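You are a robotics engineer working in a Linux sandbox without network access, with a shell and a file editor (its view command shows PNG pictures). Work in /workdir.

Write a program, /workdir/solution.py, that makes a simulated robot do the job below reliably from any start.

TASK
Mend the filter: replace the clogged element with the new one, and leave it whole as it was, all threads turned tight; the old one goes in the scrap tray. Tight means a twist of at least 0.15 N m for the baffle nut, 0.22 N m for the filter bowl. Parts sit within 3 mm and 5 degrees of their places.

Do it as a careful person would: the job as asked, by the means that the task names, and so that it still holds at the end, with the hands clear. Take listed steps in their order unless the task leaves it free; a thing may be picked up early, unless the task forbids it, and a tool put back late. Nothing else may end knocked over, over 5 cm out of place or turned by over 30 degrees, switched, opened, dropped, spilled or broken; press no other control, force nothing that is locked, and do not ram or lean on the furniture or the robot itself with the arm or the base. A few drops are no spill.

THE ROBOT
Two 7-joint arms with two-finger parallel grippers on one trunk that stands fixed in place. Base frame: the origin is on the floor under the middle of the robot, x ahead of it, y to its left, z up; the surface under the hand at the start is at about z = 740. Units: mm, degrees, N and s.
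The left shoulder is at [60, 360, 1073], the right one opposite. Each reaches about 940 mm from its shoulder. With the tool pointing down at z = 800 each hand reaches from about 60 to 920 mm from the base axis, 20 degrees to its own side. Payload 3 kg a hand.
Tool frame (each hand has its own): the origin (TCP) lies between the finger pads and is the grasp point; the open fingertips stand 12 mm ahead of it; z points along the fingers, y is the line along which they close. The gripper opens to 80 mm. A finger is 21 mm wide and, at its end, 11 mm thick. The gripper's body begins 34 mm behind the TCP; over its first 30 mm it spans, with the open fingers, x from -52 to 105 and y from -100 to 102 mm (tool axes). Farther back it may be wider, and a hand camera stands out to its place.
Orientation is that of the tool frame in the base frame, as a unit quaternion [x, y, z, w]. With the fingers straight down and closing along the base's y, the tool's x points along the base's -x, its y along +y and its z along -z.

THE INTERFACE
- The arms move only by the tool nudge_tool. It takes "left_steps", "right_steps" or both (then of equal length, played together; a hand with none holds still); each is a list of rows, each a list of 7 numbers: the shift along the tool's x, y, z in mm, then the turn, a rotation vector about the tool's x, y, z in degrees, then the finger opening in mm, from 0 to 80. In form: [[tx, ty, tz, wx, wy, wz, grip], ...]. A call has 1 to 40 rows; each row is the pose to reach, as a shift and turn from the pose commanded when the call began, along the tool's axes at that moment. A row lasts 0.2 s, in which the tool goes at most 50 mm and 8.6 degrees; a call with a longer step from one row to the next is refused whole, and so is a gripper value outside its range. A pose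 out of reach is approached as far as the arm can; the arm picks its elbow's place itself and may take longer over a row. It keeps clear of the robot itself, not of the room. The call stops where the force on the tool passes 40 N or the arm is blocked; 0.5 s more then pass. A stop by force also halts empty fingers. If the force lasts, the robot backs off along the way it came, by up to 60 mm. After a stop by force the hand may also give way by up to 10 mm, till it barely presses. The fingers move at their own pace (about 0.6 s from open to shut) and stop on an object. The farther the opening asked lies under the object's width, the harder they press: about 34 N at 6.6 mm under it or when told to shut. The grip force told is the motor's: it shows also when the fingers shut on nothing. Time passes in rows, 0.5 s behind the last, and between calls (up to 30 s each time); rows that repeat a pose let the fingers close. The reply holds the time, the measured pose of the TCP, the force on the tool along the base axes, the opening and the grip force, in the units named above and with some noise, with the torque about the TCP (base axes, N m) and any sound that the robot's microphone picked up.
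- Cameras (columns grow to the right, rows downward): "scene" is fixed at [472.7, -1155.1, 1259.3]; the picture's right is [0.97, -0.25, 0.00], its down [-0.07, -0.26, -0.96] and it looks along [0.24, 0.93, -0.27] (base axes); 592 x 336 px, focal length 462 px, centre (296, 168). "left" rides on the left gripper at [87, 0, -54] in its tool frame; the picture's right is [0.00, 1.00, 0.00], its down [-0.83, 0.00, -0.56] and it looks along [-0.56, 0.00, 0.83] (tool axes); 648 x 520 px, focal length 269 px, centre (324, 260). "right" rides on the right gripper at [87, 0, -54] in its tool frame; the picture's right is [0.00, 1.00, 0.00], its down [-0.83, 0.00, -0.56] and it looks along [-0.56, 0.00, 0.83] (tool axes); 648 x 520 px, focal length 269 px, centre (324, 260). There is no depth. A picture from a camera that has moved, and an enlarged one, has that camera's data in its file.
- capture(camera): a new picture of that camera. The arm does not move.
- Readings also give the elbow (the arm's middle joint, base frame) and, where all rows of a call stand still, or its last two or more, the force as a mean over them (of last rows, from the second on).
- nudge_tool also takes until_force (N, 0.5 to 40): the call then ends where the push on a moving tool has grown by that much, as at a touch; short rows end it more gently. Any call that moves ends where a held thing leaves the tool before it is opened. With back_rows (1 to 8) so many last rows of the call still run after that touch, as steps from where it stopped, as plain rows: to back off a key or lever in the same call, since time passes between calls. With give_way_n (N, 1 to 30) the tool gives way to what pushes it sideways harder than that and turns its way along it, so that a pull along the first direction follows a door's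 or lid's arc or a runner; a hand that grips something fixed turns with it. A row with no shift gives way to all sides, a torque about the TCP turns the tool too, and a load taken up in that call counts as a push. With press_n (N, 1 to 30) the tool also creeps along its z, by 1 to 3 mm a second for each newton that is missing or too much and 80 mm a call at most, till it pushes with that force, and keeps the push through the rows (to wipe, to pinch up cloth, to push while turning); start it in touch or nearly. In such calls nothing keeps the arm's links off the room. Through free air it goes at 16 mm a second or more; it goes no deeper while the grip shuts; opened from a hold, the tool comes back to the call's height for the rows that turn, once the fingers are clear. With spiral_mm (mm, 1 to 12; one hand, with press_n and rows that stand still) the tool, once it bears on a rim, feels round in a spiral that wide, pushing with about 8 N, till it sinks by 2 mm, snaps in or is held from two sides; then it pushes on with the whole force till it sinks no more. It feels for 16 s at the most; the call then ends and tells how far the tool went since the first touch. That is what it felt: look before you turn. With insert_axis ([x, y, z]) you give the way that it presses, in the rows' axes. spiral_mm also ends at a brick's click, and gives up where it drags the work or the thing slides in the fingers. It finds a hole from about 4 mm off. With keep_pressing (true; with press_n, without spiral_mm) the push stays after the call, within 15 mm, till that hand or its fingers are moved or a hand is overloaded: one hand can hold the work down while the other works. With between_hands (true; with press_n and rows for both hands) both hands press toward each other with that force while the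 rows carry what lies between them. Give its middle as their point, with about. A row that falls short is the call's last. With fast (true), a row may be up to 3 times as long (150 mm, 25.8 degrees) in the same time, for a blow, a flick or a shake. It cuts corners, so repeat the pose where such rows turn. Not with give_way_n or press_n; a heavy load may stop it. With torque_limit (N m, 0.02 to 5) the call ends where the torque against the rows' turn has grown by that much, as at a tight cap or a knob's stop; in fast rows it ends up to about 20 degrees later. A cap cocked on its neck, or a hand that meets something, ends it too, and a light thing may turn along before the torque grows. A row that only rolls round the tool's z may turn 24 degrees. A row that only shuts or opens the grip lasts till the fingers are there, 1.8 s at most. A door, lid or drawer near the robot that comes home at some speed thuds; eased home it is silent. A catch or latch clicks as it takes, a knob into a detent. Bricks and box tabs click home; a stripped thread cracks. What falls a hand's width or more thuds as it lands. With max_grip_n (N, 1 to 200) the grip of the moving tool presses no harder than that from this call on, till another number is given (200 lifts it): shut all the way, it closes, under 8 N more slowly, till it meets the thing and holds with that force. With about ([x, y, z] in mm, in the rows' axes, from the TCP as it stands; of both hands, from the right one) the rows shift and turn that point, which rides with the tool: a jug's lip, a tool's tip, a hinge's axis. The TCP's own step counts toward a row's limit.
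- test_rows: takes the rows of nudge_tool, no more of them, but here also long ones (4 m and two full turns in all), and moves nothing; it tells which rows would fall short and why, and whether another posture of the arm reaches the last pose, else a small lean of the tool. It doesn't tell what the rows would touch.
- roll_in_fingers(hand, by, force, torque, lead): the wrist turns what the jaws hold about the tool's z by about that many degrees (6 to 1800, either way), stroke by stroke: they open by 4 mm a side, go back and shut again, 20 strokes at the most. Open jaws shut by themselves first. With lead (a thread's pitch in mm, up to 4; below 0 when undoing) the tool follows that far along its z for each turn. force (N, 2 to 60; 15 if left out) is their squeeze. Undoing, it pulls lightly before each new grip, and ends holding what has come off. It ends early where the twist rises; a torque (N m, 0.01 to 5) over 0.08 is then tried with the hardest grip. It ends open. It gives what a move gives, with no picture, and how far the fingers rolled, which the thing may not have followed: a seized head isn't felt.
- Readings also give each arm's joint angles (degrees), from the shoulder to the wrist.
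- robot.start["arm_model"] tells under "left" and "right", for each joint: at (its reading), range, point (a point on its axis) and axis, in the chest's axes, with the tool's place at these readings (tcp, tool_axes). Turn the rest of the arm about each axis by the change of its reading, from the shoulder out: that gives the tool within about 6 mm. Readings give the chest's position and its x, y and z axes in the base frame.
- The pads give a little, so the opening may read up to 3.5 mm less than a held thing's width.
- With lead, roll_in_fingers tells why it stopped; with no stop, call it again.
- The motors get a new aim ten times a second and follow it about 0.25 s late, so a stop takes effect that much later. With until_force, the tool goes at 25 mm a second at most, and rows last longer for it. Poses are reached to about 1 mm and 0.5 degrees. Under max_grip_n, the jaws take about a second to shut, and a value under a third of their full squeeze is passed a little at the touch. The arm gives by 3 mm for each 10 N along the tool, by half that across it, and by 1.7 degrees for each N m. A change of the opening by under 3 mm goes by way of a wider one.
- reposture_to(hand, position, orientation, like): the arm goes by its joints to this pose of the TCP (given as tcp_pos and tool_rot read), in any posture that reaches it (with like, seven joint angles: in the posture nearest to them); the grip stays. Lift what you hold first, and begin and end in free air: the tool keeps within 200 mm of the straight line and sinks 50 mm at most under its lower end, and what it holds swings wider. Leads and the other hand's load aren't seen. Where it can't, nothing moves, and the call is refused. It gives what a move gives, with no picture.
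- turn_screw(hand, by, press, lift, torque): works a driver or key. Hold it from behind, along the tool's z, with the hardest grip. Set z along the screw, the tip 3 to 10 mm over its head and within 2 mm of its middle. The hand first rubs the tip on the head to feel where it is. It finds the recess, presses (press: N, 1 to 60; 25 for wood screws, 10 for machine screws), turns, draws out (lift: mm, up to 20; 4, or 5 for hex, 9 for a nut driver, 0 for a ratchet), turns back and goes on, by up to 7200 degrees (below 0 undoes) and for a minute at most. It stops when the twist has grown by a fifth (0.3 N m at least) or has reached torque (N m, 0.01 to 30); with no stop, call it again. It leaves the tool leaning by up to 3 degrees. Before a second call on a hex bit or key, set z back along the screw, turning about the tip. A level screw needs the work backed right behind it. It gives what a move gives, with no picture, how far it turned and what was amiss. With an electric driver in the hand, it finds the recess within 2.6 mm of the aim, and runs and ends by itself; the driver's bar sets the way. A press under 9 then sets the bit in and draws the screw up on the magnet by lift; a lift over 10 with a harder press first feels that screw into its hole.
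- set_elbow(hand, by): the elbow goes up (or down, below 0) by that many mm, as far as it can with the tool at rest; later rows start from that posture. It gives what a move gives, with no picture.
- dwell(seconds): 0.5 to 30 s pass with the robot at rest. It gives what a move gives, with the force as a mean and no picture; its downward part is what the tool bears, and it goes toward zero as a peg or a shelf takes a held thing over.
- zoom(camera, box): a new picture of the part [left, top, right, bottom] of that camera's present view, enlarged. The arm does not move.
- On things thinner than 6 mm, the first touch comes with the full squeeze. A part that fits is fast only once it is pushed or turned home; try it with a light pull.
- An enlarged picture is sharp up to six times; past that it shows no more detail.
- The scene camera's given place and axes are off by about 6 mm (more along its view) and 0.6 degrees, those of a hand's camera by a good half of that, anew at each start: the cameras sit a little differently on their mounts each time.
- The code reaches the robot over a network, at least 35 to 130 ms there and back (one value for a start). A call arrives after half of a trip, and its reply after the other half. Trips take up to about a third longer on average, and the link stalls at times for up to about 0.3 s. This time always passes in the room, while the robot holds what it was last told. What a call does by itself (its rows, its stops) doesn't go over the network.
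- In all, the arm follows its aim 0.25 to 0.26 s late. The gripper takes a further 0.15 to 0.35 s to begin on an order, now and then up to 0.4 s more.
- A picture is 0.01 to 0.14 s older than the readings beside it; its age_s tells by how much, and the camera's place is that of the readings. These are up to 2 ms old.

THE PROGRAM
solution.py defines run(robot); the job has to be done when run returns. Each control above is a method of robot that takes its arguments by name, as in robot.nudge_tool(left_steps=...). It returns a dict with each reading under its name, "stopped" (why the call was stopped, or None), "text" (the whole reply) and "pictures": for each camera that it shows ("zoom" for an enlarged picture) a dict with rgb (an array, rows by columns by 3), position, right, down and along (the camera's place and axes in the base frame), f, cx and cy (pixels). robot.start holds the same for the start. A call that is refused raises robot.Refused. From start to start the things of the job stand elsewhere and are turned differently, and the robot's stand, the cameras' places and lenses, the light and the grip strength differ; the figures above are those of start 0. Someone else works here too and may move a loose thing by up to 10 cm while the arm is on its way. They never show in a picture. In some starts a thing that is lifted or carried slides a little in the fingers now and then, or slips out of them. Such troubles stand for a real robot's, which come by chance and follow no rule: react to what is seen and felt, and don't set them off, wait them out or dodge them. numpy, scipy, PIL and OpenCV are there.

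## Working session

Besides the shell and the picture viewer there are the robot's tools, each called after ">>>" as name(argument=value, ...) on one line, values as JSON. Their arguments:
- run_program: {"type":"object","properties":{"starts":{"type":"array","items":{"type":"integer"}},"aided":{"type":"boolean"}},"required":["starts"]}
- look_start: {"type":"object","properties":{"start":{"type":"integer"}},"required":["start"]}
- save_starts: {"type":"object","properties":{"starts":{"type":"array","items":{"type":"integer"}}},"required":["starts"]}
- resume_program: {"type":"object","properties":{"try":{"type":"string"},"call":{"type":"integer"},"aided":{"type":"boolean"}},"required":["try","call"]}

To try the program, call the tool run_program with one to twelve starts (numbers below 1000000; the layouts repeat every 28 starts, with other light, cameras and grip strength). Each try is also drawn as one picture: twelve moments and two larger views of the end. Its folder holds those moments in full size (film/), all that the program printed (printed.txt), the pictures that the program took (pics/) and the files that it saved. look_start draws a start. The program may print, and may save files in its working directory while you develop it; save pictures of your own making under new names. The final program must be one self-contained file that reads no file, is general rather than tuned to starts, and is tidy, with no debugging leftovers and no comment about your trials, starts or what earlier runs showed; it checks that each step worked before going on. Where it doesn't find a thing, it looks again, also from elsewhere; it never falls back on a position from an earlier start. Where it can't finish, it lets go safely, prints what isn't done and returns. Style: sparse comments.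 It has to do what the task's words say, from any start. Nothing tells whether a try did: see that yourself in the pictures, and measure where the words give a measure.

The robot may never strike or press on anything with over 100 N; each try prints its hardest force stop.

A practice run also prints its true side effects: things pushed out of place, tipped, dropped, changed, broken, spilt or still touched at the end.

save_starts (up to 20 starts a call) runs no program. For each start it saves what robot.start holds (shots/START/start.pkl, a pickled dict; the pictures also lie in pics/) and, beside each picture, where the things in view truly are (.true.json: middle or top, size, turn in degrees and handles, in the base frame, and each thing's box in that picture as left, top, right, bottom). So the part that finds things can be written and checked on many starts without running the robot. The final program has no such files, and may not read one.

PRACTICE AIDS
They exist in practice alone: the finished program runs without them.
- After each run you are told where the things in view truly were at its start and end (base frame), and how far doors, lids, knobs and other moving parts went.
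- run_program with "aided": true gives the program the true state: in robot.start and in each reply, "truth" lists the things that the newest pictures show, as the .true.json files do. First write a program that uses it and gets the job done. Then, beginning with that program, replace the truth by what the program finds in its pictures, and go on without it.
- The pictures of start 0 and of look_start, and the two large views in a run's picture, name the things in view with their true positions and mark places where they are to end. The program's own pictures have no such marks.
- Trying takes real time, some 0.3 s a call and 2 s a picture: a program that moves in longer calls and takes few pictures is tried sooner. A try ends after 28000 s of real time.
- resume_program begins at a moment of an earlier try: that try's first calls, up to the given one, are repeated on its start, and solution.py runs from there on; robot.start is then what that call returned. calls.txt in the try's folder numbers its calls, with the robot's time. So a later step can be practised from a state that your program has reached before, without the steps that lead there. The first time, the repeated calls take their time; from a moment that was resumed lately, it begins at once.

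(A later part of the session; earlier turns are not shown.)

View /workdir/runs/052_start7011/film.png

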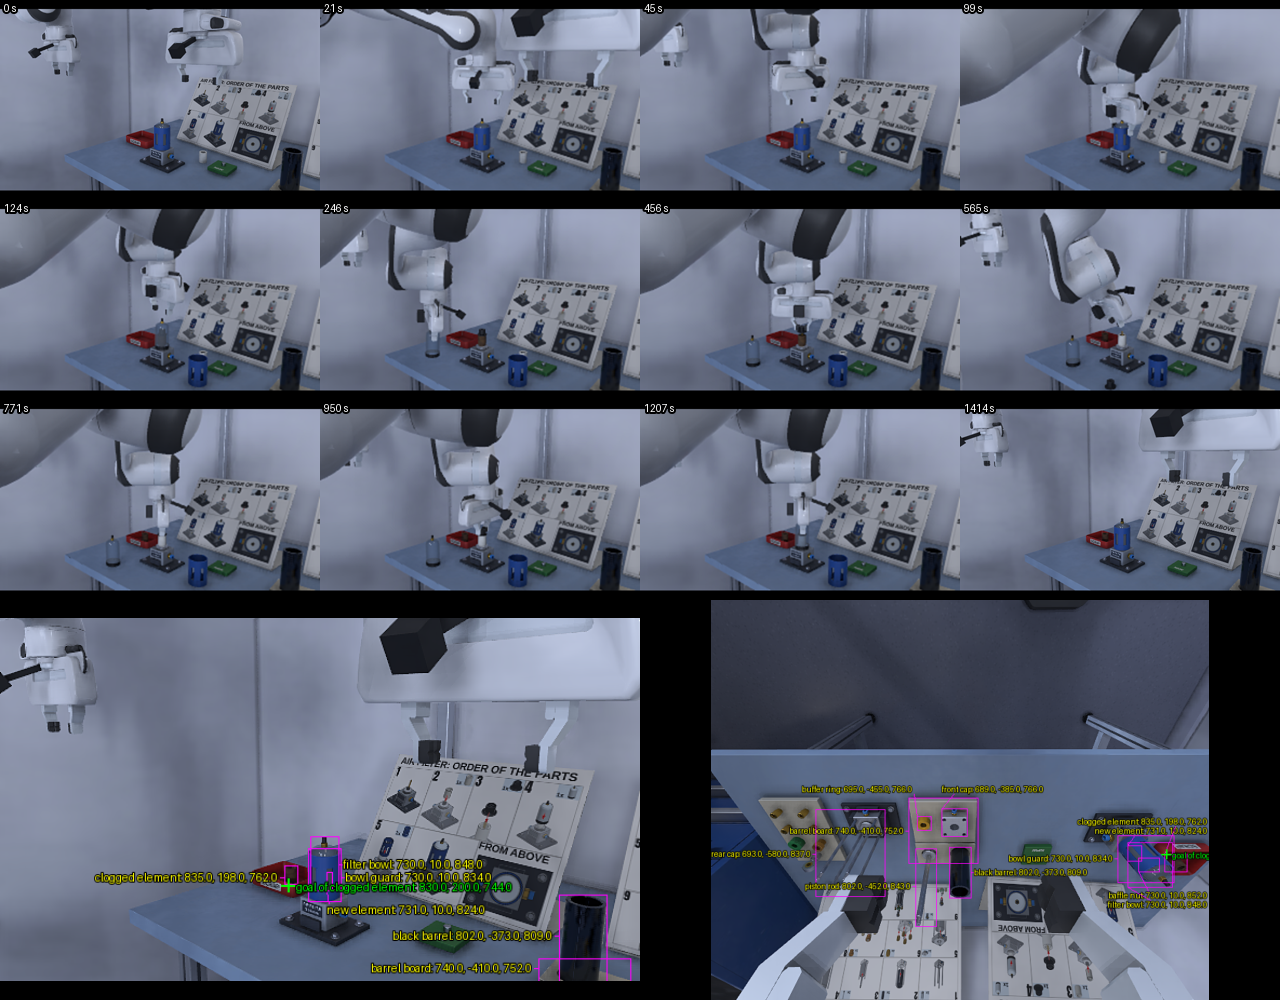

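```bash
cd /workdir && cat src/a_base.py && cat src/e_job.py
```

```text
"""Replace the element of the air filter: take it apart, scrap the old element, build it up again."""
from contextlib import suppress
from dataclasses import dataclass, replace
from itertools import groupby, product

import cv2
import numpy as np
from scipy import ndimage
from scipy.spatial.transform import Rotation as Rot

TABLE = 740.0
UP = np.array([0.0, 0.0, 1.0])
DOWN = Rot.from_quat([0, 1, 0, 0])
BENCH = (480, 1000, -700, 460)  # x and y range that is searched and mapped
HEAD = TABLE + 56
TRAY_FLOOR, TRAY_RIM = TABLE + 4, TABLE + 31
FILTER_BODY = ((52, HEAD), (22, HEAD + 10), (3, HEAD + 60))  # radius and top of head, thread and stud
PICTURE = np.array([648, 520])
FULL = 250  # pixel value from which a colour counts as overexposed
ABOVE_FINGERS = 332  # picture rows that the open fingers never reach
GAPE, LOOSE = 22, 14  # how much wider than a part the fingers open to take it, and to leave it
STANDOFF = 60
SIDES = (-45, 45, 125, -125)  # turns of the hand from which to look
TRIES = 8


class Failed(Exception):
    """The job cannot go on."""


class Retry(Exception):
    """A step went amiss and may be tried again."""


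@dataclass(frozen=True)
class Part:
    """A round part; heights count along its axis from its foot."""
    name: str
    spot: tuple       # (colour, radius, height) of the patch that is searched for
    look: tuple       # (colour, radius, from, to) of each piece that the cameras see
    body: tuple       # (radius, from, to) of each piece that takes up room
    hold: float       # height of the TCP in the grip
    width: float      # opening in that grip
    seat: float       # height of its foot above the table when fitted
    lean_ok: float    # tilt from which it safely drops back on its foot
    squeeze: float
    sure: float = 0.7  # outline score from which a close look is believed
    rest: float = 90.0  # tilt when it lies on its side
    bore: float = 0.0
    either_way: bool = False
    pitch: float = 0.0
    turns: float = 0.0
    tight: float = 0.0

    @property
    def radius(self):
        return max(r for r, _, _ in self.body)

    @property
    def length(self):
        return self.body[-1][2]

    def drop(self, rise):
        """How far its lowest point lies under its middle, given the upward share of its axis."""
        flat = np.sqrt(np.maximum(1 - rise ** 2, 0))
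        return np.max([r * flat - (z - self.length / 2) * rise for r, *ends in self.body for z in ends], axis=0)


GUARD = Part('bowl guard', ('blue', 28, 38), (('blue', 27.6, 0, 75.5),), ((28.5, 0, 76),),
             hold=72, width=57, seat=56, lean_ok=18, squeeze=22, sure=0.6, either_way=True)
BOWL = Part('filter bowl', ('brass', 7, 87),
            (('dark', 24, 0, 10), ('glass', 24, 10, 80), ('brass', 5.2, 85.5, 90.5), ('dark', 4, 91, 101)),
            ((24, 0, 80), (7, 80, 102)), hold=71, width=47, seat=56, lean_ok=10, squeeze=25,
            pitch=2.0, turns=3.0, tight=0.22)
NUT = Part('baffle nut', ('dark', 13, 6), (('dark', 16.5, 0, 3.5), ('dark', 10.5, 3.5, 19)),
           ((16.5, 0, 3.5), (10.5, 3.5, 19)), hold=18, width=21, seat=102, lean_ok=30, squeeze=22,
           rest=108, pitch=1.0, turns=6.0, tight=0.15)
OLD = Part('clogged element', ('brown', 13, 20), (('brown', 13.5, 0, 36),), ((13.5, 0, 36),),
           hold=27, width=26, seat=66, lean_ok=18, squeeze=16, either_way=True)
NEW = replace(OLD, name='new element', spot=('pale', 13, 26), look=(('white', 13.5, 0, 36),),
              bore=8.5, sure=0.6)


@dataclass
class Pose:
    """Middle and foot-to-top axis of a part, with how well the pictures bear it out."""
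    mid: np.ndarray
    axis: np.ndarray
    score: float = 0.0
    turn: float = 0.0  # about its axis, since the start
    slack: float = 0.0  # of a target: how far tilted from it the part may be let go

    @property
    def tilt(self):
        return float(np.degrees(np.arccos(np.clip(self.axis[2], -1, 1))))

    def at(self, part, height):
        return self.mid + self.axis * (height - part.length / 2)

    def lowest(self, part):
        return self.mid[2] - part.drop(self.axis[2])

    def flipped(self, part):
        """Turned end for end, with its widest piece left in place."""
        return Pose(2 * self.at(part, np.mean(part.body[0][1:])) - self.mid, -self.axis)


def standing(part, foot, **more):
    return Pose(np.asarray(foot, float) + UP * part.length / 2, UP, **more)


def resting(part, place, tilt, toward=180):
    """A target on the table."""
    axis = tilted(tilt, toward)
    return Pose(np.array([*place, TABLE + part.drop(axis[2])]), axis, slack=15 if tilt else part.lean_ok)


def unit(v):
    v = np.asarray(v, float)
    return v / np.maximum(np.linalg.norm(v, axis=-1, keepdims=True), 1e-9)


def norm(v):
    return float(np.linalg.norm(v))


def wrap(angle, period=360.0):
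    return (angle + period / 2) % period - period / 2


def tilted(tilt, toward):
    """Unit vectors tilted from the vertical toward a bearing."""
    tilt, toward = np.broadcast_arrays(np.radians(tilt), np.radians(toward))
    return np.stack([np.sin(tilt) * np.cos(toward), np.sin(tilt) * np.sin(toward), np.cos(tilt)], axis=-1)


def around(axis, angles):
    """Unit vectors square to an axis."""
    first = unit(np.cross(axis, [0.6, 0.7, 0.39]))
    return tilted(90, angles)[:, :2] @ [first, np.cross(axis, first)]


def bearing(v):
    return float(np.degrees(np.arctan2(v[1], v[0])))


def ramp(x, lo, hi):
    return np.clip((x - lo) / (hi - lo), 0, 1)



# ---------------------------------------------------------------- the job

def tilt_cost(tilt, limit):
    return 0.15 * abs(tilt) + 2 * (tilt / max(limit, 1)) ** 2


class Job:
    def __init__(self, robot):
        self.robot = robot
        self.arms = [Arm(robot, 'right'), Arm(robot, 'left')]
        self.main = self.arms[0]  # the arm nearer to the filter
        self.bench = Bench()
        self.windows = 0.0  # bearing of the guard's windows as found
        self.misses = []  # poses of the hand in which a pick has failed in this step
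        self.steady = False  # a search has just found the part where it was
        self.steps = [('find the filter and the new element', self.survey, None)]
        self.steps += [(f'take off the {part.name}', self.take_off, part) for part in (GUARD, BOWL, NUT)]
        self.steps.append(('put the clogged element in the scrap tray', self.scrap, OLD))
        self.steps += [(f'fit the {part.name}', self.put_on, part) for part in (NEW, NUT, BOWL, GUARD)]
        self.steps.append(('see that the clogged element is still in the tray', self.check_scrap, OLD))

    def do(self):
        while self.steps:
            self.attempt(*self.steps[0])
            print(f'Done: {self.steps.pop(0)[0]}.')

    def attempt(self, title, step, part):
        self.misses, self.bench.wanted = [], part
        for count in range(TRIES):
            try:
                if count:
                    self.let_go()
                if count and part:
                    self.locate(part)
                    self.make_room(part)
                return step(part)
            except Retry as trouble:
                print(f'Trouble on the way to {title}: {trouble}.')
        raise Failed(f'{TRIES} tries to {title} failed')

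    def finish(self):
        for _ in range(3):
            try:
                self.let_go()
                return self.use(None)
            except (Failed, Retry, self.robot.Refused) as trouble:
                print(f'Trouble in clearing the hands: {trouble}.')

    # ------------------------------------------------------------ getting about

    def nearest(self, point):
        return min(self.arms, key=lambda arm: norm(arm.shoulder[:2] - point[:2]) + 30 * arm.sign)

    def travel(self, arm, goal):
        """Cross to above a pose, clear of everything. A load is carried no higher than need be."""
        points = hand_points(arm.reading('grip_width'))
        if arm.load:
            points = np.vstack([points, *rims(arm.load, arm.grasp)])
        tops, way = self.bench.skyline(arm.load), [arm.aim] + arm.aim.way_to(goal, 10, 5)
        places = np.array([aim.p * [1, 1, 0] + aim.rot.apply(points) for aim in way])
        heights = np.max(tops[cell_of(places)] - places[..., 2], axis=1) + 6
        if not arm.load:
            if heights.max() > arm.aim.p[2] + 1:
                arm.go(arm.aim.at_height(heights.max()))
            return arm.go(goal.at_least(heights.max()), hold=1)
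        heights = np.maximum(heights[:-1], heights[1:])
        heights = np.minimum(np.maximum.accumulate(heights), np.maximum.accumulate(heights[::-1])[::-1])
        for _, leg in groupby(range(len(heights)), lambda i: (heights.max() - heights[i]) // 35):
            leg = list(leg)
            arm.go(way[leg[0]].at_height(heights[leg].max()))
            arm.go(way[leg[-1] + 1].at_height(heights[leg].max()), hold=1)

    def lower(self, arm, goal):
        if norm(goal.p - arm.aim.p) > 0.5 and arm.go(goal, step=10, until_force=4):
            if norm(goal.p - arm.aim.p) > 3:
                raise Retry('something is in the way')

    def put_away(self, arm):
        out = (arm.aim.p - arm.shoulder) * [1, 1, 0]
        arm.rise(TABLE + 220)
        try:
            self.travel(arm, Aim(arm.shoulder + unit(out) * min(norm(out), 600), 0.0, np.zeros(2)))
        except Retry:
            if arm.aim.p[2] < TABLE + 180:
                raise
        arm.park()

    def use(self, arm):
        """Bring the other hand out of this one's way."""
        for other in self.arms:
            if other is not arm and norm(other.aim.p - other.home) > 30:
                self.put_away(other)

    def let_go(self):
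        """Set down whatever is held, and lift both hands clear."""
        for arm in self.arms:
            if arm.slipped:
                self.bench.poses[arm.slipped] = self.bench.landing(arm.slipped, arm.load_pose())
                arm.slipped = None
            if arm.load:
                arm.go(arm.aim.moved(30 * UP), step=10)
                held = abs(wrap(PITCHES - arm.pitch)).argmin()
                self.set_down(arm, min(self.targets(arm, arm.load), key=lambda target: target[1][held])[0])
            if arm.opening < arm.reading('grip_width') - 3 and arm.reading('grip_width') > 8:
                arm.go(opening=arm.reading('grip_width') + GAPE, hold=3)
            arm.rise(TABLE + 200)
            if arm.stuck:
                self.put_away(arm)

    # ------------------------------------------------------------ looking

    def hover(self, arm, point, turn, height):
        """Bring the hand over a point, leaning as far as the reach asks, and take a picture."""
        self.use(arm)
        yaw = arm.middle_yaw(point) - turn * arm.sign
        out = unit((point - arm.shoulder)[:2])
        for lean in range(0, 55, 5):
            aim = Aim(np.array([*(point[:2] - out * np.tan(np.radians(lean)) * (height - point[2])), height]),
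                      yaw, out * lean)
            if arm.strain(aim.p, aim.rot.as_matrix()) < 2 + lean / 8:
                break
        arm.rise(TABLE + 160)
        arm.opening = 80.0
        self.travel(arm, aim)
        return arm.view()

    def circle(self, arm, point, radius, height):
        """Wide and enlarged pictures of one place from three sides."""
        wide, close = [], []
        for turn in (-100, 0, 100):
            wide.append(self.hover(arm, point, turn, height))
            close.append(arm.close_up(wide[-1], point, radius))
        return wide, close

    def overview(self, turn):
        y = -60 if self.bench.filter is None else self.bench.filter[1]
        stations = ((self.arms[1], 680, y + 190), (self.arms[0], 680, y - 370), (self.arms[0], 690, y - 130))
        return [self.hover(arm, np.array([x, y, TABLE]), turn, TABLE + 300) for arm, x, y in stations]

    def survey(self, _):
        """Find the filter, set the cameras by it, and map the bench."""
        bench = self.bench
        views = [View(self.robot.start['pictures'][arm.side], arm.camera, ABOVE_FINGERS) for arm in self.arms]
        for turn in SIDES:
            views += self.overview(turn)
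            found = search(views, GUARD, (560, -450, HEAD), (920, 350, HEAD + 70))
            found = [pose for pose in found if pose.score > 0.3 and pose.tilt < 12]
            if found:
                break
        else:
            raise Failed('the filter was not found')
        guard, close = standing(GUARD, [*found[0].mid[:2], HEAD]), []
        self.main = self.nearest(guard.mid)
        for arm in sorted(self.arms, key=lambda arm: arm is self.main):
            wide, enlarged = self.circle(arm, guard.mid, 68, TABLE + 210)
            views, close = views + wide, close + enlarged
        place, used = calibrate(close, guard)
        if used < 4:
            raise Retry('the filter could not be measured')
        for view in views + close:
            view.aim()
        bench.filter = place[:2]
        bench.poses = {part: bench.seated(part) for part in (OLD, NUT, BOWL, GUARD)}
        self.windows = window_turn(close, bench.poses[GUARD])
        bench.survey(views)
        bench.tray = find_tray(views)
        bench.poses[NEW] = self.hunt(NEW, views)
        bench.survey(views)

    def examine(self, part, guess, views):
        """Look closely at one place and give the likeliest pose there. The wide pictures are added to views."""
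        floor, size = (-np.inf, -np.inf, TABLE), part.length / 2 + part.radius + 15
        point = np.maximum(guess.mid, floor)
        wide, close = self.circle(self.nearest(point), point, size, max(TABLE + 170, point[2] + part.length / 2 + 70))
        views += wide
        guesses = search(close, part, np.maximum(point - size, floor), point + size)[:2] + [guess]
        poses = best_first(scrutinise(close, part, guess) for guess in guesses)
        poses.append(at_rest(close, part, poses[0].mid))
        if not part.either_way:
            poses.append(scrutinise(close, part, poses[0].flipped(part)))
        pose = best_first(replace(pose, score=pose.score - self.bench.doubt(part, pose)) for pose in poses)[0]
        if part is GUARD:
            pose.axis = pose.axis * np.copysign(1, pose.axis[2])
            pose.axis = -pose.axis if upside_down(close, pose) else pose.axis
        return pose

    def hunt(self, part, views, examined=()):
        """Search the whole bench, from more sides and with less certainty if need be."""
        examined, places = list(examined), []
        for count in range(len(SIDES) + 1):
            views += self.overview(SIDES[count - 1]) if count else []
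            guesses = search(views, part, (530, -560, TABLE), (980, 400, TABLE + 20 + part.length))
            for guess in [guess for guess in guesses if guess.score > 0.3]:
                if all(norm(guess.mid - place) > 20 for place in places):
                    places.append(guess.mid)
                    examined = best_first(examined + [self.examine(part, guess, views)])
< truncated lines 349-361 >
            self.steady = norm(pose.mid - last.mid) < 5
        self.bench.poses[part] = replace(pose, turn=last.turn)

    def confirm(self, arm, part, pose):
        """The pose of a part under the hand, if it is still about the same."""
        close = [arm.close_up(arm.view(), pose.mid, part.length / 2 + part.radius + 10)]
        seen = fit(close, part, pose, 3 * np.eye(3)[:2])
        steady, self.steady = self.steady, False
        if seen.score < part.sure - 0.35 or norm(seen.mid - pose.mid) > 9:
            if steady:
                return pose
            raise Retry(f'the {part.name} is not where it was')
        upright_guard = part is GUARD and pose.tilt < 9
        turned = wrap(window_turn(close, seen) - self.windows - pose.turn, 60) if upright_guard else 0
        return replace(pose, mid=seen.mid, turn=pose.turn + turned)

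    def look_for_tray(self):
        tray = self.bench.tray
        for count, turn in enumerate(SIDES):
            if tray is not None:
                middle = np.array([*tray.mean(axis=0), TABLE])
                self.bench.tray = find_tray([self.hover(self.nearest(middle), middle, turn, TABLE + 250)])
            if self.bench.tray is None and (count or tray is None):
                self.bench.tray = find_tray(self.overview(turn))
            if self.bench.tray is not None:
                return
        raise Failed('the scrap tray was not found')

    # ------------------------------------------------------------ choosing how to hold things

    def holds(self, arm, part, grip, pitches=PITCHES, turns=TURNS, grasp=None):
        """Tool places, frames and costs for a grip, by turn and pitch; or for a load's grasp, at the grip's pose."""
        pose, frame = grip.pose, frames(grip.pose.axis, pitches, turns)
        if grasp is None:
            p = pose.at(part, grip.hold) - grip.short * frame[..., 2]
            tips = 12 * abs(frame[..., 2, 2]) + 10.5 * abs(frame[..., 2, 0])
            p[..., 2] = np.maximum(p[..., 2], max(pose.lowest(part), TABLE) + tips + 2.5)
        else:
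            p = pose.mid - frame @ grasp.mid
            p[..., 2] += part.drop(frame[..., 2, :] @ grasp.axis) - part.drop(pose.axis[2])
        cost = grip.cost + arm.strain(p, frame) + 4 * (1 + frame[..., 2, 2])
        able = np.isfinite(cost) & (abs(frame[..., 2, 1]) < 0.3)
        points = p[able][:, None] + hand_points(grip.opening) @ np.swapaxes(frame[able], 1, 2)
        approach = points - np.multiply.outer((0, STANDOFF / 2, STANDOFF), frame[able][:, None, :, 2])
        cost[able] += (1, 0.5, 0.5) @ self.bench.crowding(approach, part, pose)
        return p, frame, np.where(able, cost, np.inf)

    def taking(self, arm, part, grip):
        """Like holds, but the palm has to clear the part, and poses that have failed cost more."""
        p, frame, cost = self.holds(arm, part, grip)
        z = frame[..., 2]
        cost[part.drop(z @ grip.pose.axis) + np.sum((p - grip.pose.mid) * z, axis=-1) > PALM - 1.5] = np.inf
        for miss in self.misses:
            alike = ramp(np.sum(frame * miss.rot.as_matrix(), axis=(2, 3)), 2.5, 3)
            cost += 20 * alike * ramp(np.linalg.norm(p - miss.p, axis=-1), 30, 10)
        if part.pitch and self.bench.on_filter(part):
            cost[z[..., 2] > -0.999] = np.inf
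        return p, frame, cost

    def effort(self, part):
        ways = product(self.arms, grips(part, self.bench.poses[part]))
        return min(self.taking(arm, part, grip)[2].min() for arm, grip in ways)

    def placing(self, arm, part, target):
        """The cost of letting a part go at a target, by the pitch of the grip."""
        tilts = abs(wrap(PITCHES[:, None] - PITCHES))
        cost = self.holds(arm, part, leaving(part, target))[2].min(axis=0) + tilt_cost(tilts, target.slack)
        askew = np.interp(abs(PITCHES), (0, 5, 90), (0, 2.5, 11))
        return np.where(tilts <= target.slack, cost, np.inf).min(axis=1) + askew

    def targets(self, arm, part, goal=None, detour=20):
        """Where an arm could take a part, each with its cost by the pitch of the grip."""
        if goal and (arm is self.main or not part.pitch):
            yield goal, np.where(abs(PITCHES) <= (180 if goal.slack else 30), self.placing(arm, part, goal), np.inf)
        tilt = self.bench.poses[part].tilt
        for place, cost in self.bench.free_spots(part, [arm.shoulder] + [self.main.shoulder] * bool(part.pitch)):
            upright = resting(part, place, 0)
            stand = self.placing(arm, part, upright)
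            yield upright, stand + 0.15 * cost + detour
            lying = [resting(part, place, part.rest, toward) for toward in (180, 120, -120)]
            for target in lying * (tilt > 45) + [resting(part, place, 180)] * (tilt > 135):
                lay = self.placing(arm, part, target)
                yield target, lay + min(np.min(lay + stand), 100) + 0.15 * cost + 1.5 * detour

    def plan(self, part, goal, detour):
        """Arm and grip to take a part to its goal, or at the cost of a detour to a spot where it can be taken anew."""
        arms = [self.main] if part.pitch and self.bench.on_filter(part) else self.arms
        targets, options = {arm: list(self.targets(arm, part, goal, detour)) for arm in arms}, []
        later = min((placing.min() for arm in arms for target, placing in targets[arm] if target is goal), default=0)
        for arm in arms:
            for grip in grips(part, self.bench.poses[part]):
                p, frame, taking = self.taking(arm, part, grip)
                for target, placing in targets[arm]:
                    if target.tilt > 45 or grip.hold == part.hold:
                        cost = taking + placing + (arm is not self.main) + (0 if target is goal else later)
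                        for i in zip(*np.unravel_index(np.argsort(cost, axis=None)[:20], cost.shape)):
                            options.append((cost[i], arm, p[i], frame[i], grip, target))
        return self.first_reachable(options, 0.004)

    def first_reachable(self, options, turn_cost):
        """Of options that begin with a cost, an arm, a place and a frame: the cheapest that the arm can reach."""
        options = [option for option in sorted(options, key=lambda option: option[0])[:80] if np.isfinite(option[0])]
        options = [(cost, arm, arm.aim_of(p, frame), *rest) for cost, arm, p, frame, *rest in options]
        for _, arm, aim, *rest in sorted(options, key=lambda o: o[0] + turn_cost * abs(o[2].yaw - o[1].aim.yaw)):
            self.use(arm)
            if arm.can_reach(aim):
                return arm, aim, *rest
        raise Failed('there is no way to reach a part or its place')

    def delivery(self, arm, target):
        """The tool pose that brings the load to a target, within its slack. The guard keeps its turn."""
        tilts = np.arange(-(target.slack // 3), target.slack // 3 + 1) * 3.0
        keep = arm.load is GUARD and target.tilt < 45
        turns = np.arange(-180, 180, 60) if keep else TURNS
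        p, frame, cost = self.holds(arm, arm.load, leaving(arm.load, target), arm.pitch + tilts,
                                    turns - keep * arm.grasp.turn, arm.grasp)
        cost += tilt_cost(tilts, target.slack) + 0.03 * keep * abs(turns[:, None])
        return self.first_reachable([(cost[i], arm, p[i], frame[i]) for i in np.ndindex(cost.shape)], 0.01)[1]

    # ------------------------------------------------------------ handling

    def pick(self, part, goal=None, detour=20):
        """Take hold of a part and lift it. Gives the arm and the target that the grip was chosen for."""
        arm, aim, grip, target = self.plan(part, goal, detour)
        pose, fitted = self.bench.poses[part], self.bench.on_filter(part)
        arm.opening = grip.opening
        self.misses.append(aim)
        self.travel(arm, aim.back(STANDOFF))
        self.lower(arm, aim.back(STANDOFF))
        self.misses.pop()
        seen = self.bench.poses[part] = self.confirm(arm, part, pose)
        shift = (seen.mid - pose.mid) * (not fitted)
        self.misses.append(aim)
        arm.go(aim.moved(shift).back(STANDOFF - 15), step=15)
        self.lower(arm, aim.moved(shift))
        arm.take(part, Pose(grip.pose.mid + shift, grip.pose.axis, turn=seen.turn), grip.endwise)
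        self.misses.pop()
        if part.pitch and fitted:
            self.unscrew(arm, part)
        arm.go(arm.aim.moved(15 * UP), step=4)
        return arm, target

    def set_down(self, arm, target):
        part, aim, floor = arm.load, self.delivery(arm, target), target.lowest(arm.load)
        self.travel(arm, aim)
        if not arm.go(aim.moved(-14 * UP), step=5, until_force=3):
            raise Retry(f'the {part.name} met nothing to stand on')
        if not arm.load_is_down(floor + (11 if target.tilt < 45 else 25)):
            self.bench.fixed[distance_to(target.mid) < 40] = arm.load_pose().lowest(part)
            raise Retry(f'something lies where the {part.name} is to stand')
        landed = arm.load_pose()
        place = landed.at(part, 0) if target.tilt < 45 else landed.mid
        self.bench.poses[part] = Pose(np.array([*place[:2], target.mid[2]]), target.axis, turn=landed.turn)
        self.withdraw(arm)
        self.bench.poses[part] = self.confirm(arm, part, self.bench.poses[part])

    def withdraw(self, arm):
        if arm.load:
            arm.release()
        arm.go(arm.aim.moved(10 * UP), step=5)
        arm.go(arm.aim.back(STANDOFF - 5), step=20, hold=1)

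    def make_room(self, part):
        """Move away the loose parts that hinder the hand in taking this one."""
        poses = self.bench.poses
        for other in (GUARD, BOWL, NUT, NEW):
            if other is not part and not self.bench.on_filter(other) and norm(poses[other].mid - poses[part].mid) < 150:
                self.locate(other)
                crowded, pose = self.effort(part), poses.pop(other)
                free, poses[other] = self.effort(part), pose
                if crowded > free + (4 if self.misses else 12):
                    self.set_down(*self.pick(other))

    def fetch(self, part, goal):
        """Pick a part up in a grip that suits its goal, standing it up or bringing it nearer first if need be."""
        for detour in (15, 40, 80, 200):
            arm, target = self.pick(part, goal, detour)
            if target is goal:
                return arm
            self.set_down(arm, target)
        raise Retry(f'no grip on the {part.name} suits its place')

    def centre(self, arm, height, yaw=None):
        aim = Aim(np.array([*self.bench.filter, height]), arm.aim.yaw if yaw is None else yaw, np.zeros(2))
        arm.go(aim, step=5, hold=1)

    def unscrew(self, arm, part):
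        """Roll a part off its thread, till it follows a light pull."""
        left, stop = 360 * part.turns + 60, ''
        loose = self.bench.poses[part].lowest(part) > TABLE + part.seat + 0.6 * part.pitch * part.turns
        for _ in range(13):
            if 'come off' in stop or loose and not arm.go(arm.aim.moved(7 * UP), step=1, until_force=8):
                arm.load = part
                return
            arm.load = None
            rolled, stop = arm.roll(by=-min(max(left, 90), 1440), force=30, lead=-part.pitch)
            left -= rolled
            loose = stop or left < 60
            if 'come off' not in stop:
                self.centre(arm, TABLE + part.seat + part.hold + part.pitch * (part.turns - max(left, 0) / 360))
            arm.shut(part, part.squeeze)
        raise Retry(f'the {part.name} did not come off its thread ({stop})')

    def screw_on(self, arm, part):
        turned = 0.0
        for _ in range(6):
            self.centre(arm, TABLE + part.seat + part.hold + part.pitch * max(part.turns - turned / 360, 0))
            arm.shut(part, 15)
            rolled, stop = arm.roll(by=1800, force=15, lead=part.pitch, torque=1.5 * part.tight)
            turned += rolled
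            if stop or turned > 360 * (part.turns + 1):
                break
        if turned < 0.7 * 360 * part.turns:
            raise Retry(f'the {part.name} did not run home in {turned:.0f} degrees ({stop})')

    def tighten(self, arm, part):
        """Twist in small steps with the hardest grip, till the wrist reads well over the torque or the pads slip."""
        for _ in range(4):
            self.centre(arm, TABLE + part.seat + part.hold, arm.middle_yaw(arm.aim.p) + 60)
            rest, peak = arm.twist(24), 0.0
            arm.shut(part, 200)
            for _ in range(36):
                arm.go(replace(arm.aim, yaw=arm.aim.yaw - 3 / part.pitch), turn=1, hold=1, torque_limit=2)
                if peak or arm.twist(6) - rest > part.tight - 0.02:
                    twist = arm.twist(24) - rest
                    peak = max(peak, twist)
                    if twist > part.tight + 0.06 or twist < peak - 0.05:
                        break
            arm.go(opening=part.width + GAPE, hold=3)
            if peak > part.tight + 0.03:
                return print(f'The {part.name} is tightened to {peak:.2f} N m.')
        raise Retry(f'the {part.name} did not get tight')

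    # ------------------------------------------------------------ the steps

    def take_off(self, part):
        self.set_down(*self.pick(part))

    def scrap(self, part):
        for _ in range(3):
            self.look_for_tray()
            if self.bench.in_tray(part):
                return
            goal = standing(part, [*self.bench.tray.mean(axis=0), TRAY_FLOOR], slack=30)
            self.set_down(self.fetch(part, goal), goal)
        raise Retry(f'the {part.name} is not in the tray')

    def check_scrap(self, part):
        self.locate(part)
        self.scrap(part)

    def put_on(self, part):
        seat = self.bench.seated(part)
        rise = part.pitch * part.turns
        entry = seat.lowest(part) + rise
        arm = self.fetch(part, seat)
        aim = self.delivery(arm, seat)
        self.travel(arm, aim)
        arm.heard = ''
        arm.go(aim.moved(-6 * UP), step=2.5, until_force=4)
        if arm.load_is_down(entry + 2):
            arm.press(8)
        else:
            arm.press(10, spiral_mm=5)
        if not arm.load_is_down(entry + 3.5):
            raise Retry(f'the {part.name} did not sink into place')
        self.bench.poses[part] = standing(part, [*self.bench.filter, entry])
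        if part.pitch:
            arm.release()
            self.screw_on(arm, part)
            self.tighten(arm, part)
        self.bench.poses[part] = seat
        self.withdraw(arm)
        seen = self.confirm(arm, part, seat)
        if part is GUARD and ('snap' not in arm.heard or abs(seen.turn) > 4):
            raise Retry(f'the {part.name} did not snap in as it was')


def run(robot):
    job = Job(robot)
    try:
        job.do()
    except Exception as trouble:
        print(f'Stopped: {trouble}. Not done: {"; ".join(title for title, _, _ in job.steps)}.')
    job.finish()
```

```bash
cd /workdir && ls runs/052_start7011/ && ls runs/052_start7011/pics | grep png | head -30 && ls runs/052_start7011/pics | grep png | tail -30 && tail -45 runs/052_start7011/calls.txt | cut -c1-220
```

```text
calls.txt
film
film.png
pics
printed.txt
solution.py
000_left.png
000_right.png
000_scene.png
004_left.png
010_right.png
012_right.png
018_left.png
019_zoom.png
021_left.png
022_zoom.png
025_left.png
026_zoom.png
033_right.png
034_zoom.png
038_right.png
039_zoom.png
041_right.png
042_zoom.png
046_right.png
047_zoom.png
050_right.png
051_zoom.png
053_right.png
054_zoom.png
059_right.png
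060_zoom.png
082_right.png
083_zoom.png
089_right.png
090_zoom.png
519_zoom.png
605_right.png
606_zoom.png
610_right.png
611_zoom.png
624_right.png
625_zoom.png
628_right.png
629_zoom.png
631_right.png
632_zoom.png
636_right.png
637_zoom.png
651_right.png
652_zoom.png
657_right.png
658_zoom.png
673_right.png
674_zoom.png
678_right.png
679_zoom.png
698_right.png
699_zoom.png
704_left.png
705_zoom.png
707_left.png
708_zoom.png
710_left.png
711_zoom.png
713_left.png
629 1343.5 s nudge_tool
630 1344.9 s nudge_tool
631 1344.9 s capture
632 1345.0 s zoom
633 1347.3 s test_rows
634 1349.2 s nudge_tool
635 1350.0 s nudge_tool
636 1350.0 s capture
637 1350.1 s zoom
638 1351.0 s nudge_tool
639 1353.4 s nudge_tool
640 1356.5 s nudge_tool
641 1357.9 s nudge_tool
642 1358.0 s test_rows
643 1358.7 s nudge_tool
644 1360.1 s nudge_tool
645 1361.0 s nudge_tool
646 1362.2 s nudge_tool
647 1363.8 s nudge_tool
648 1365.3 s nudge_tool
649 1373.9 s nudge_tool
650 1377.1 s nudge_tool
651 1378.5 s nudge_tool
652 1380.6 s nudge_tool
653 1381.6 s nudge_tool
654 1382.5 s nudge_tool
655 1383.9 s nudge_tool
656 1383.9 s capture
657 1384.0 s zoom
658 1385.1 s nudge_tool
659 1387.3 s nudge_tool
660 1389.8 s reposture_to
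661 1393.0 s nudge_tool
662 1393.0 s capture
663 1393.1 s zoom
664 1396.5 s nudge_tool
665 1396.6 s capture
666 1396.7 s zoom
667 1400.1 s nudge_tool
668 1400.2 s capture
669 1400.3 s zoom
670 1410.2 s nudge_tool
671 1410.2 s capture
672 1412.3 s nudge_tool
673 1414.2 s reposture_to
```

```bash
cd /workdir && python3 -c "
from PIL import Image, ImageDraw
d='runs/052_start7011/pics/'
names=['019_zoom','022_zoom','026_zoom','034_zoom','039_zoom','042_zoom','060_zoom','090_zoom','625_zoom','629_zoom','679_zoom','699_zoom']
W=400
im=Image.new('RGB',(W*4,W*3))
for i,n in enumerate(names):
    a=Image.open(d+n+'.png').convert('RGB'); a.thumbnail((W,W))
    ImageDraw.Draw(a).text((4,4),n,fill='yellow')
    im.paste(a,((i%4)*W,(i//4)*W))
im.save('/tmp/guard_7011.png')
"
```

```text
(no output)
```

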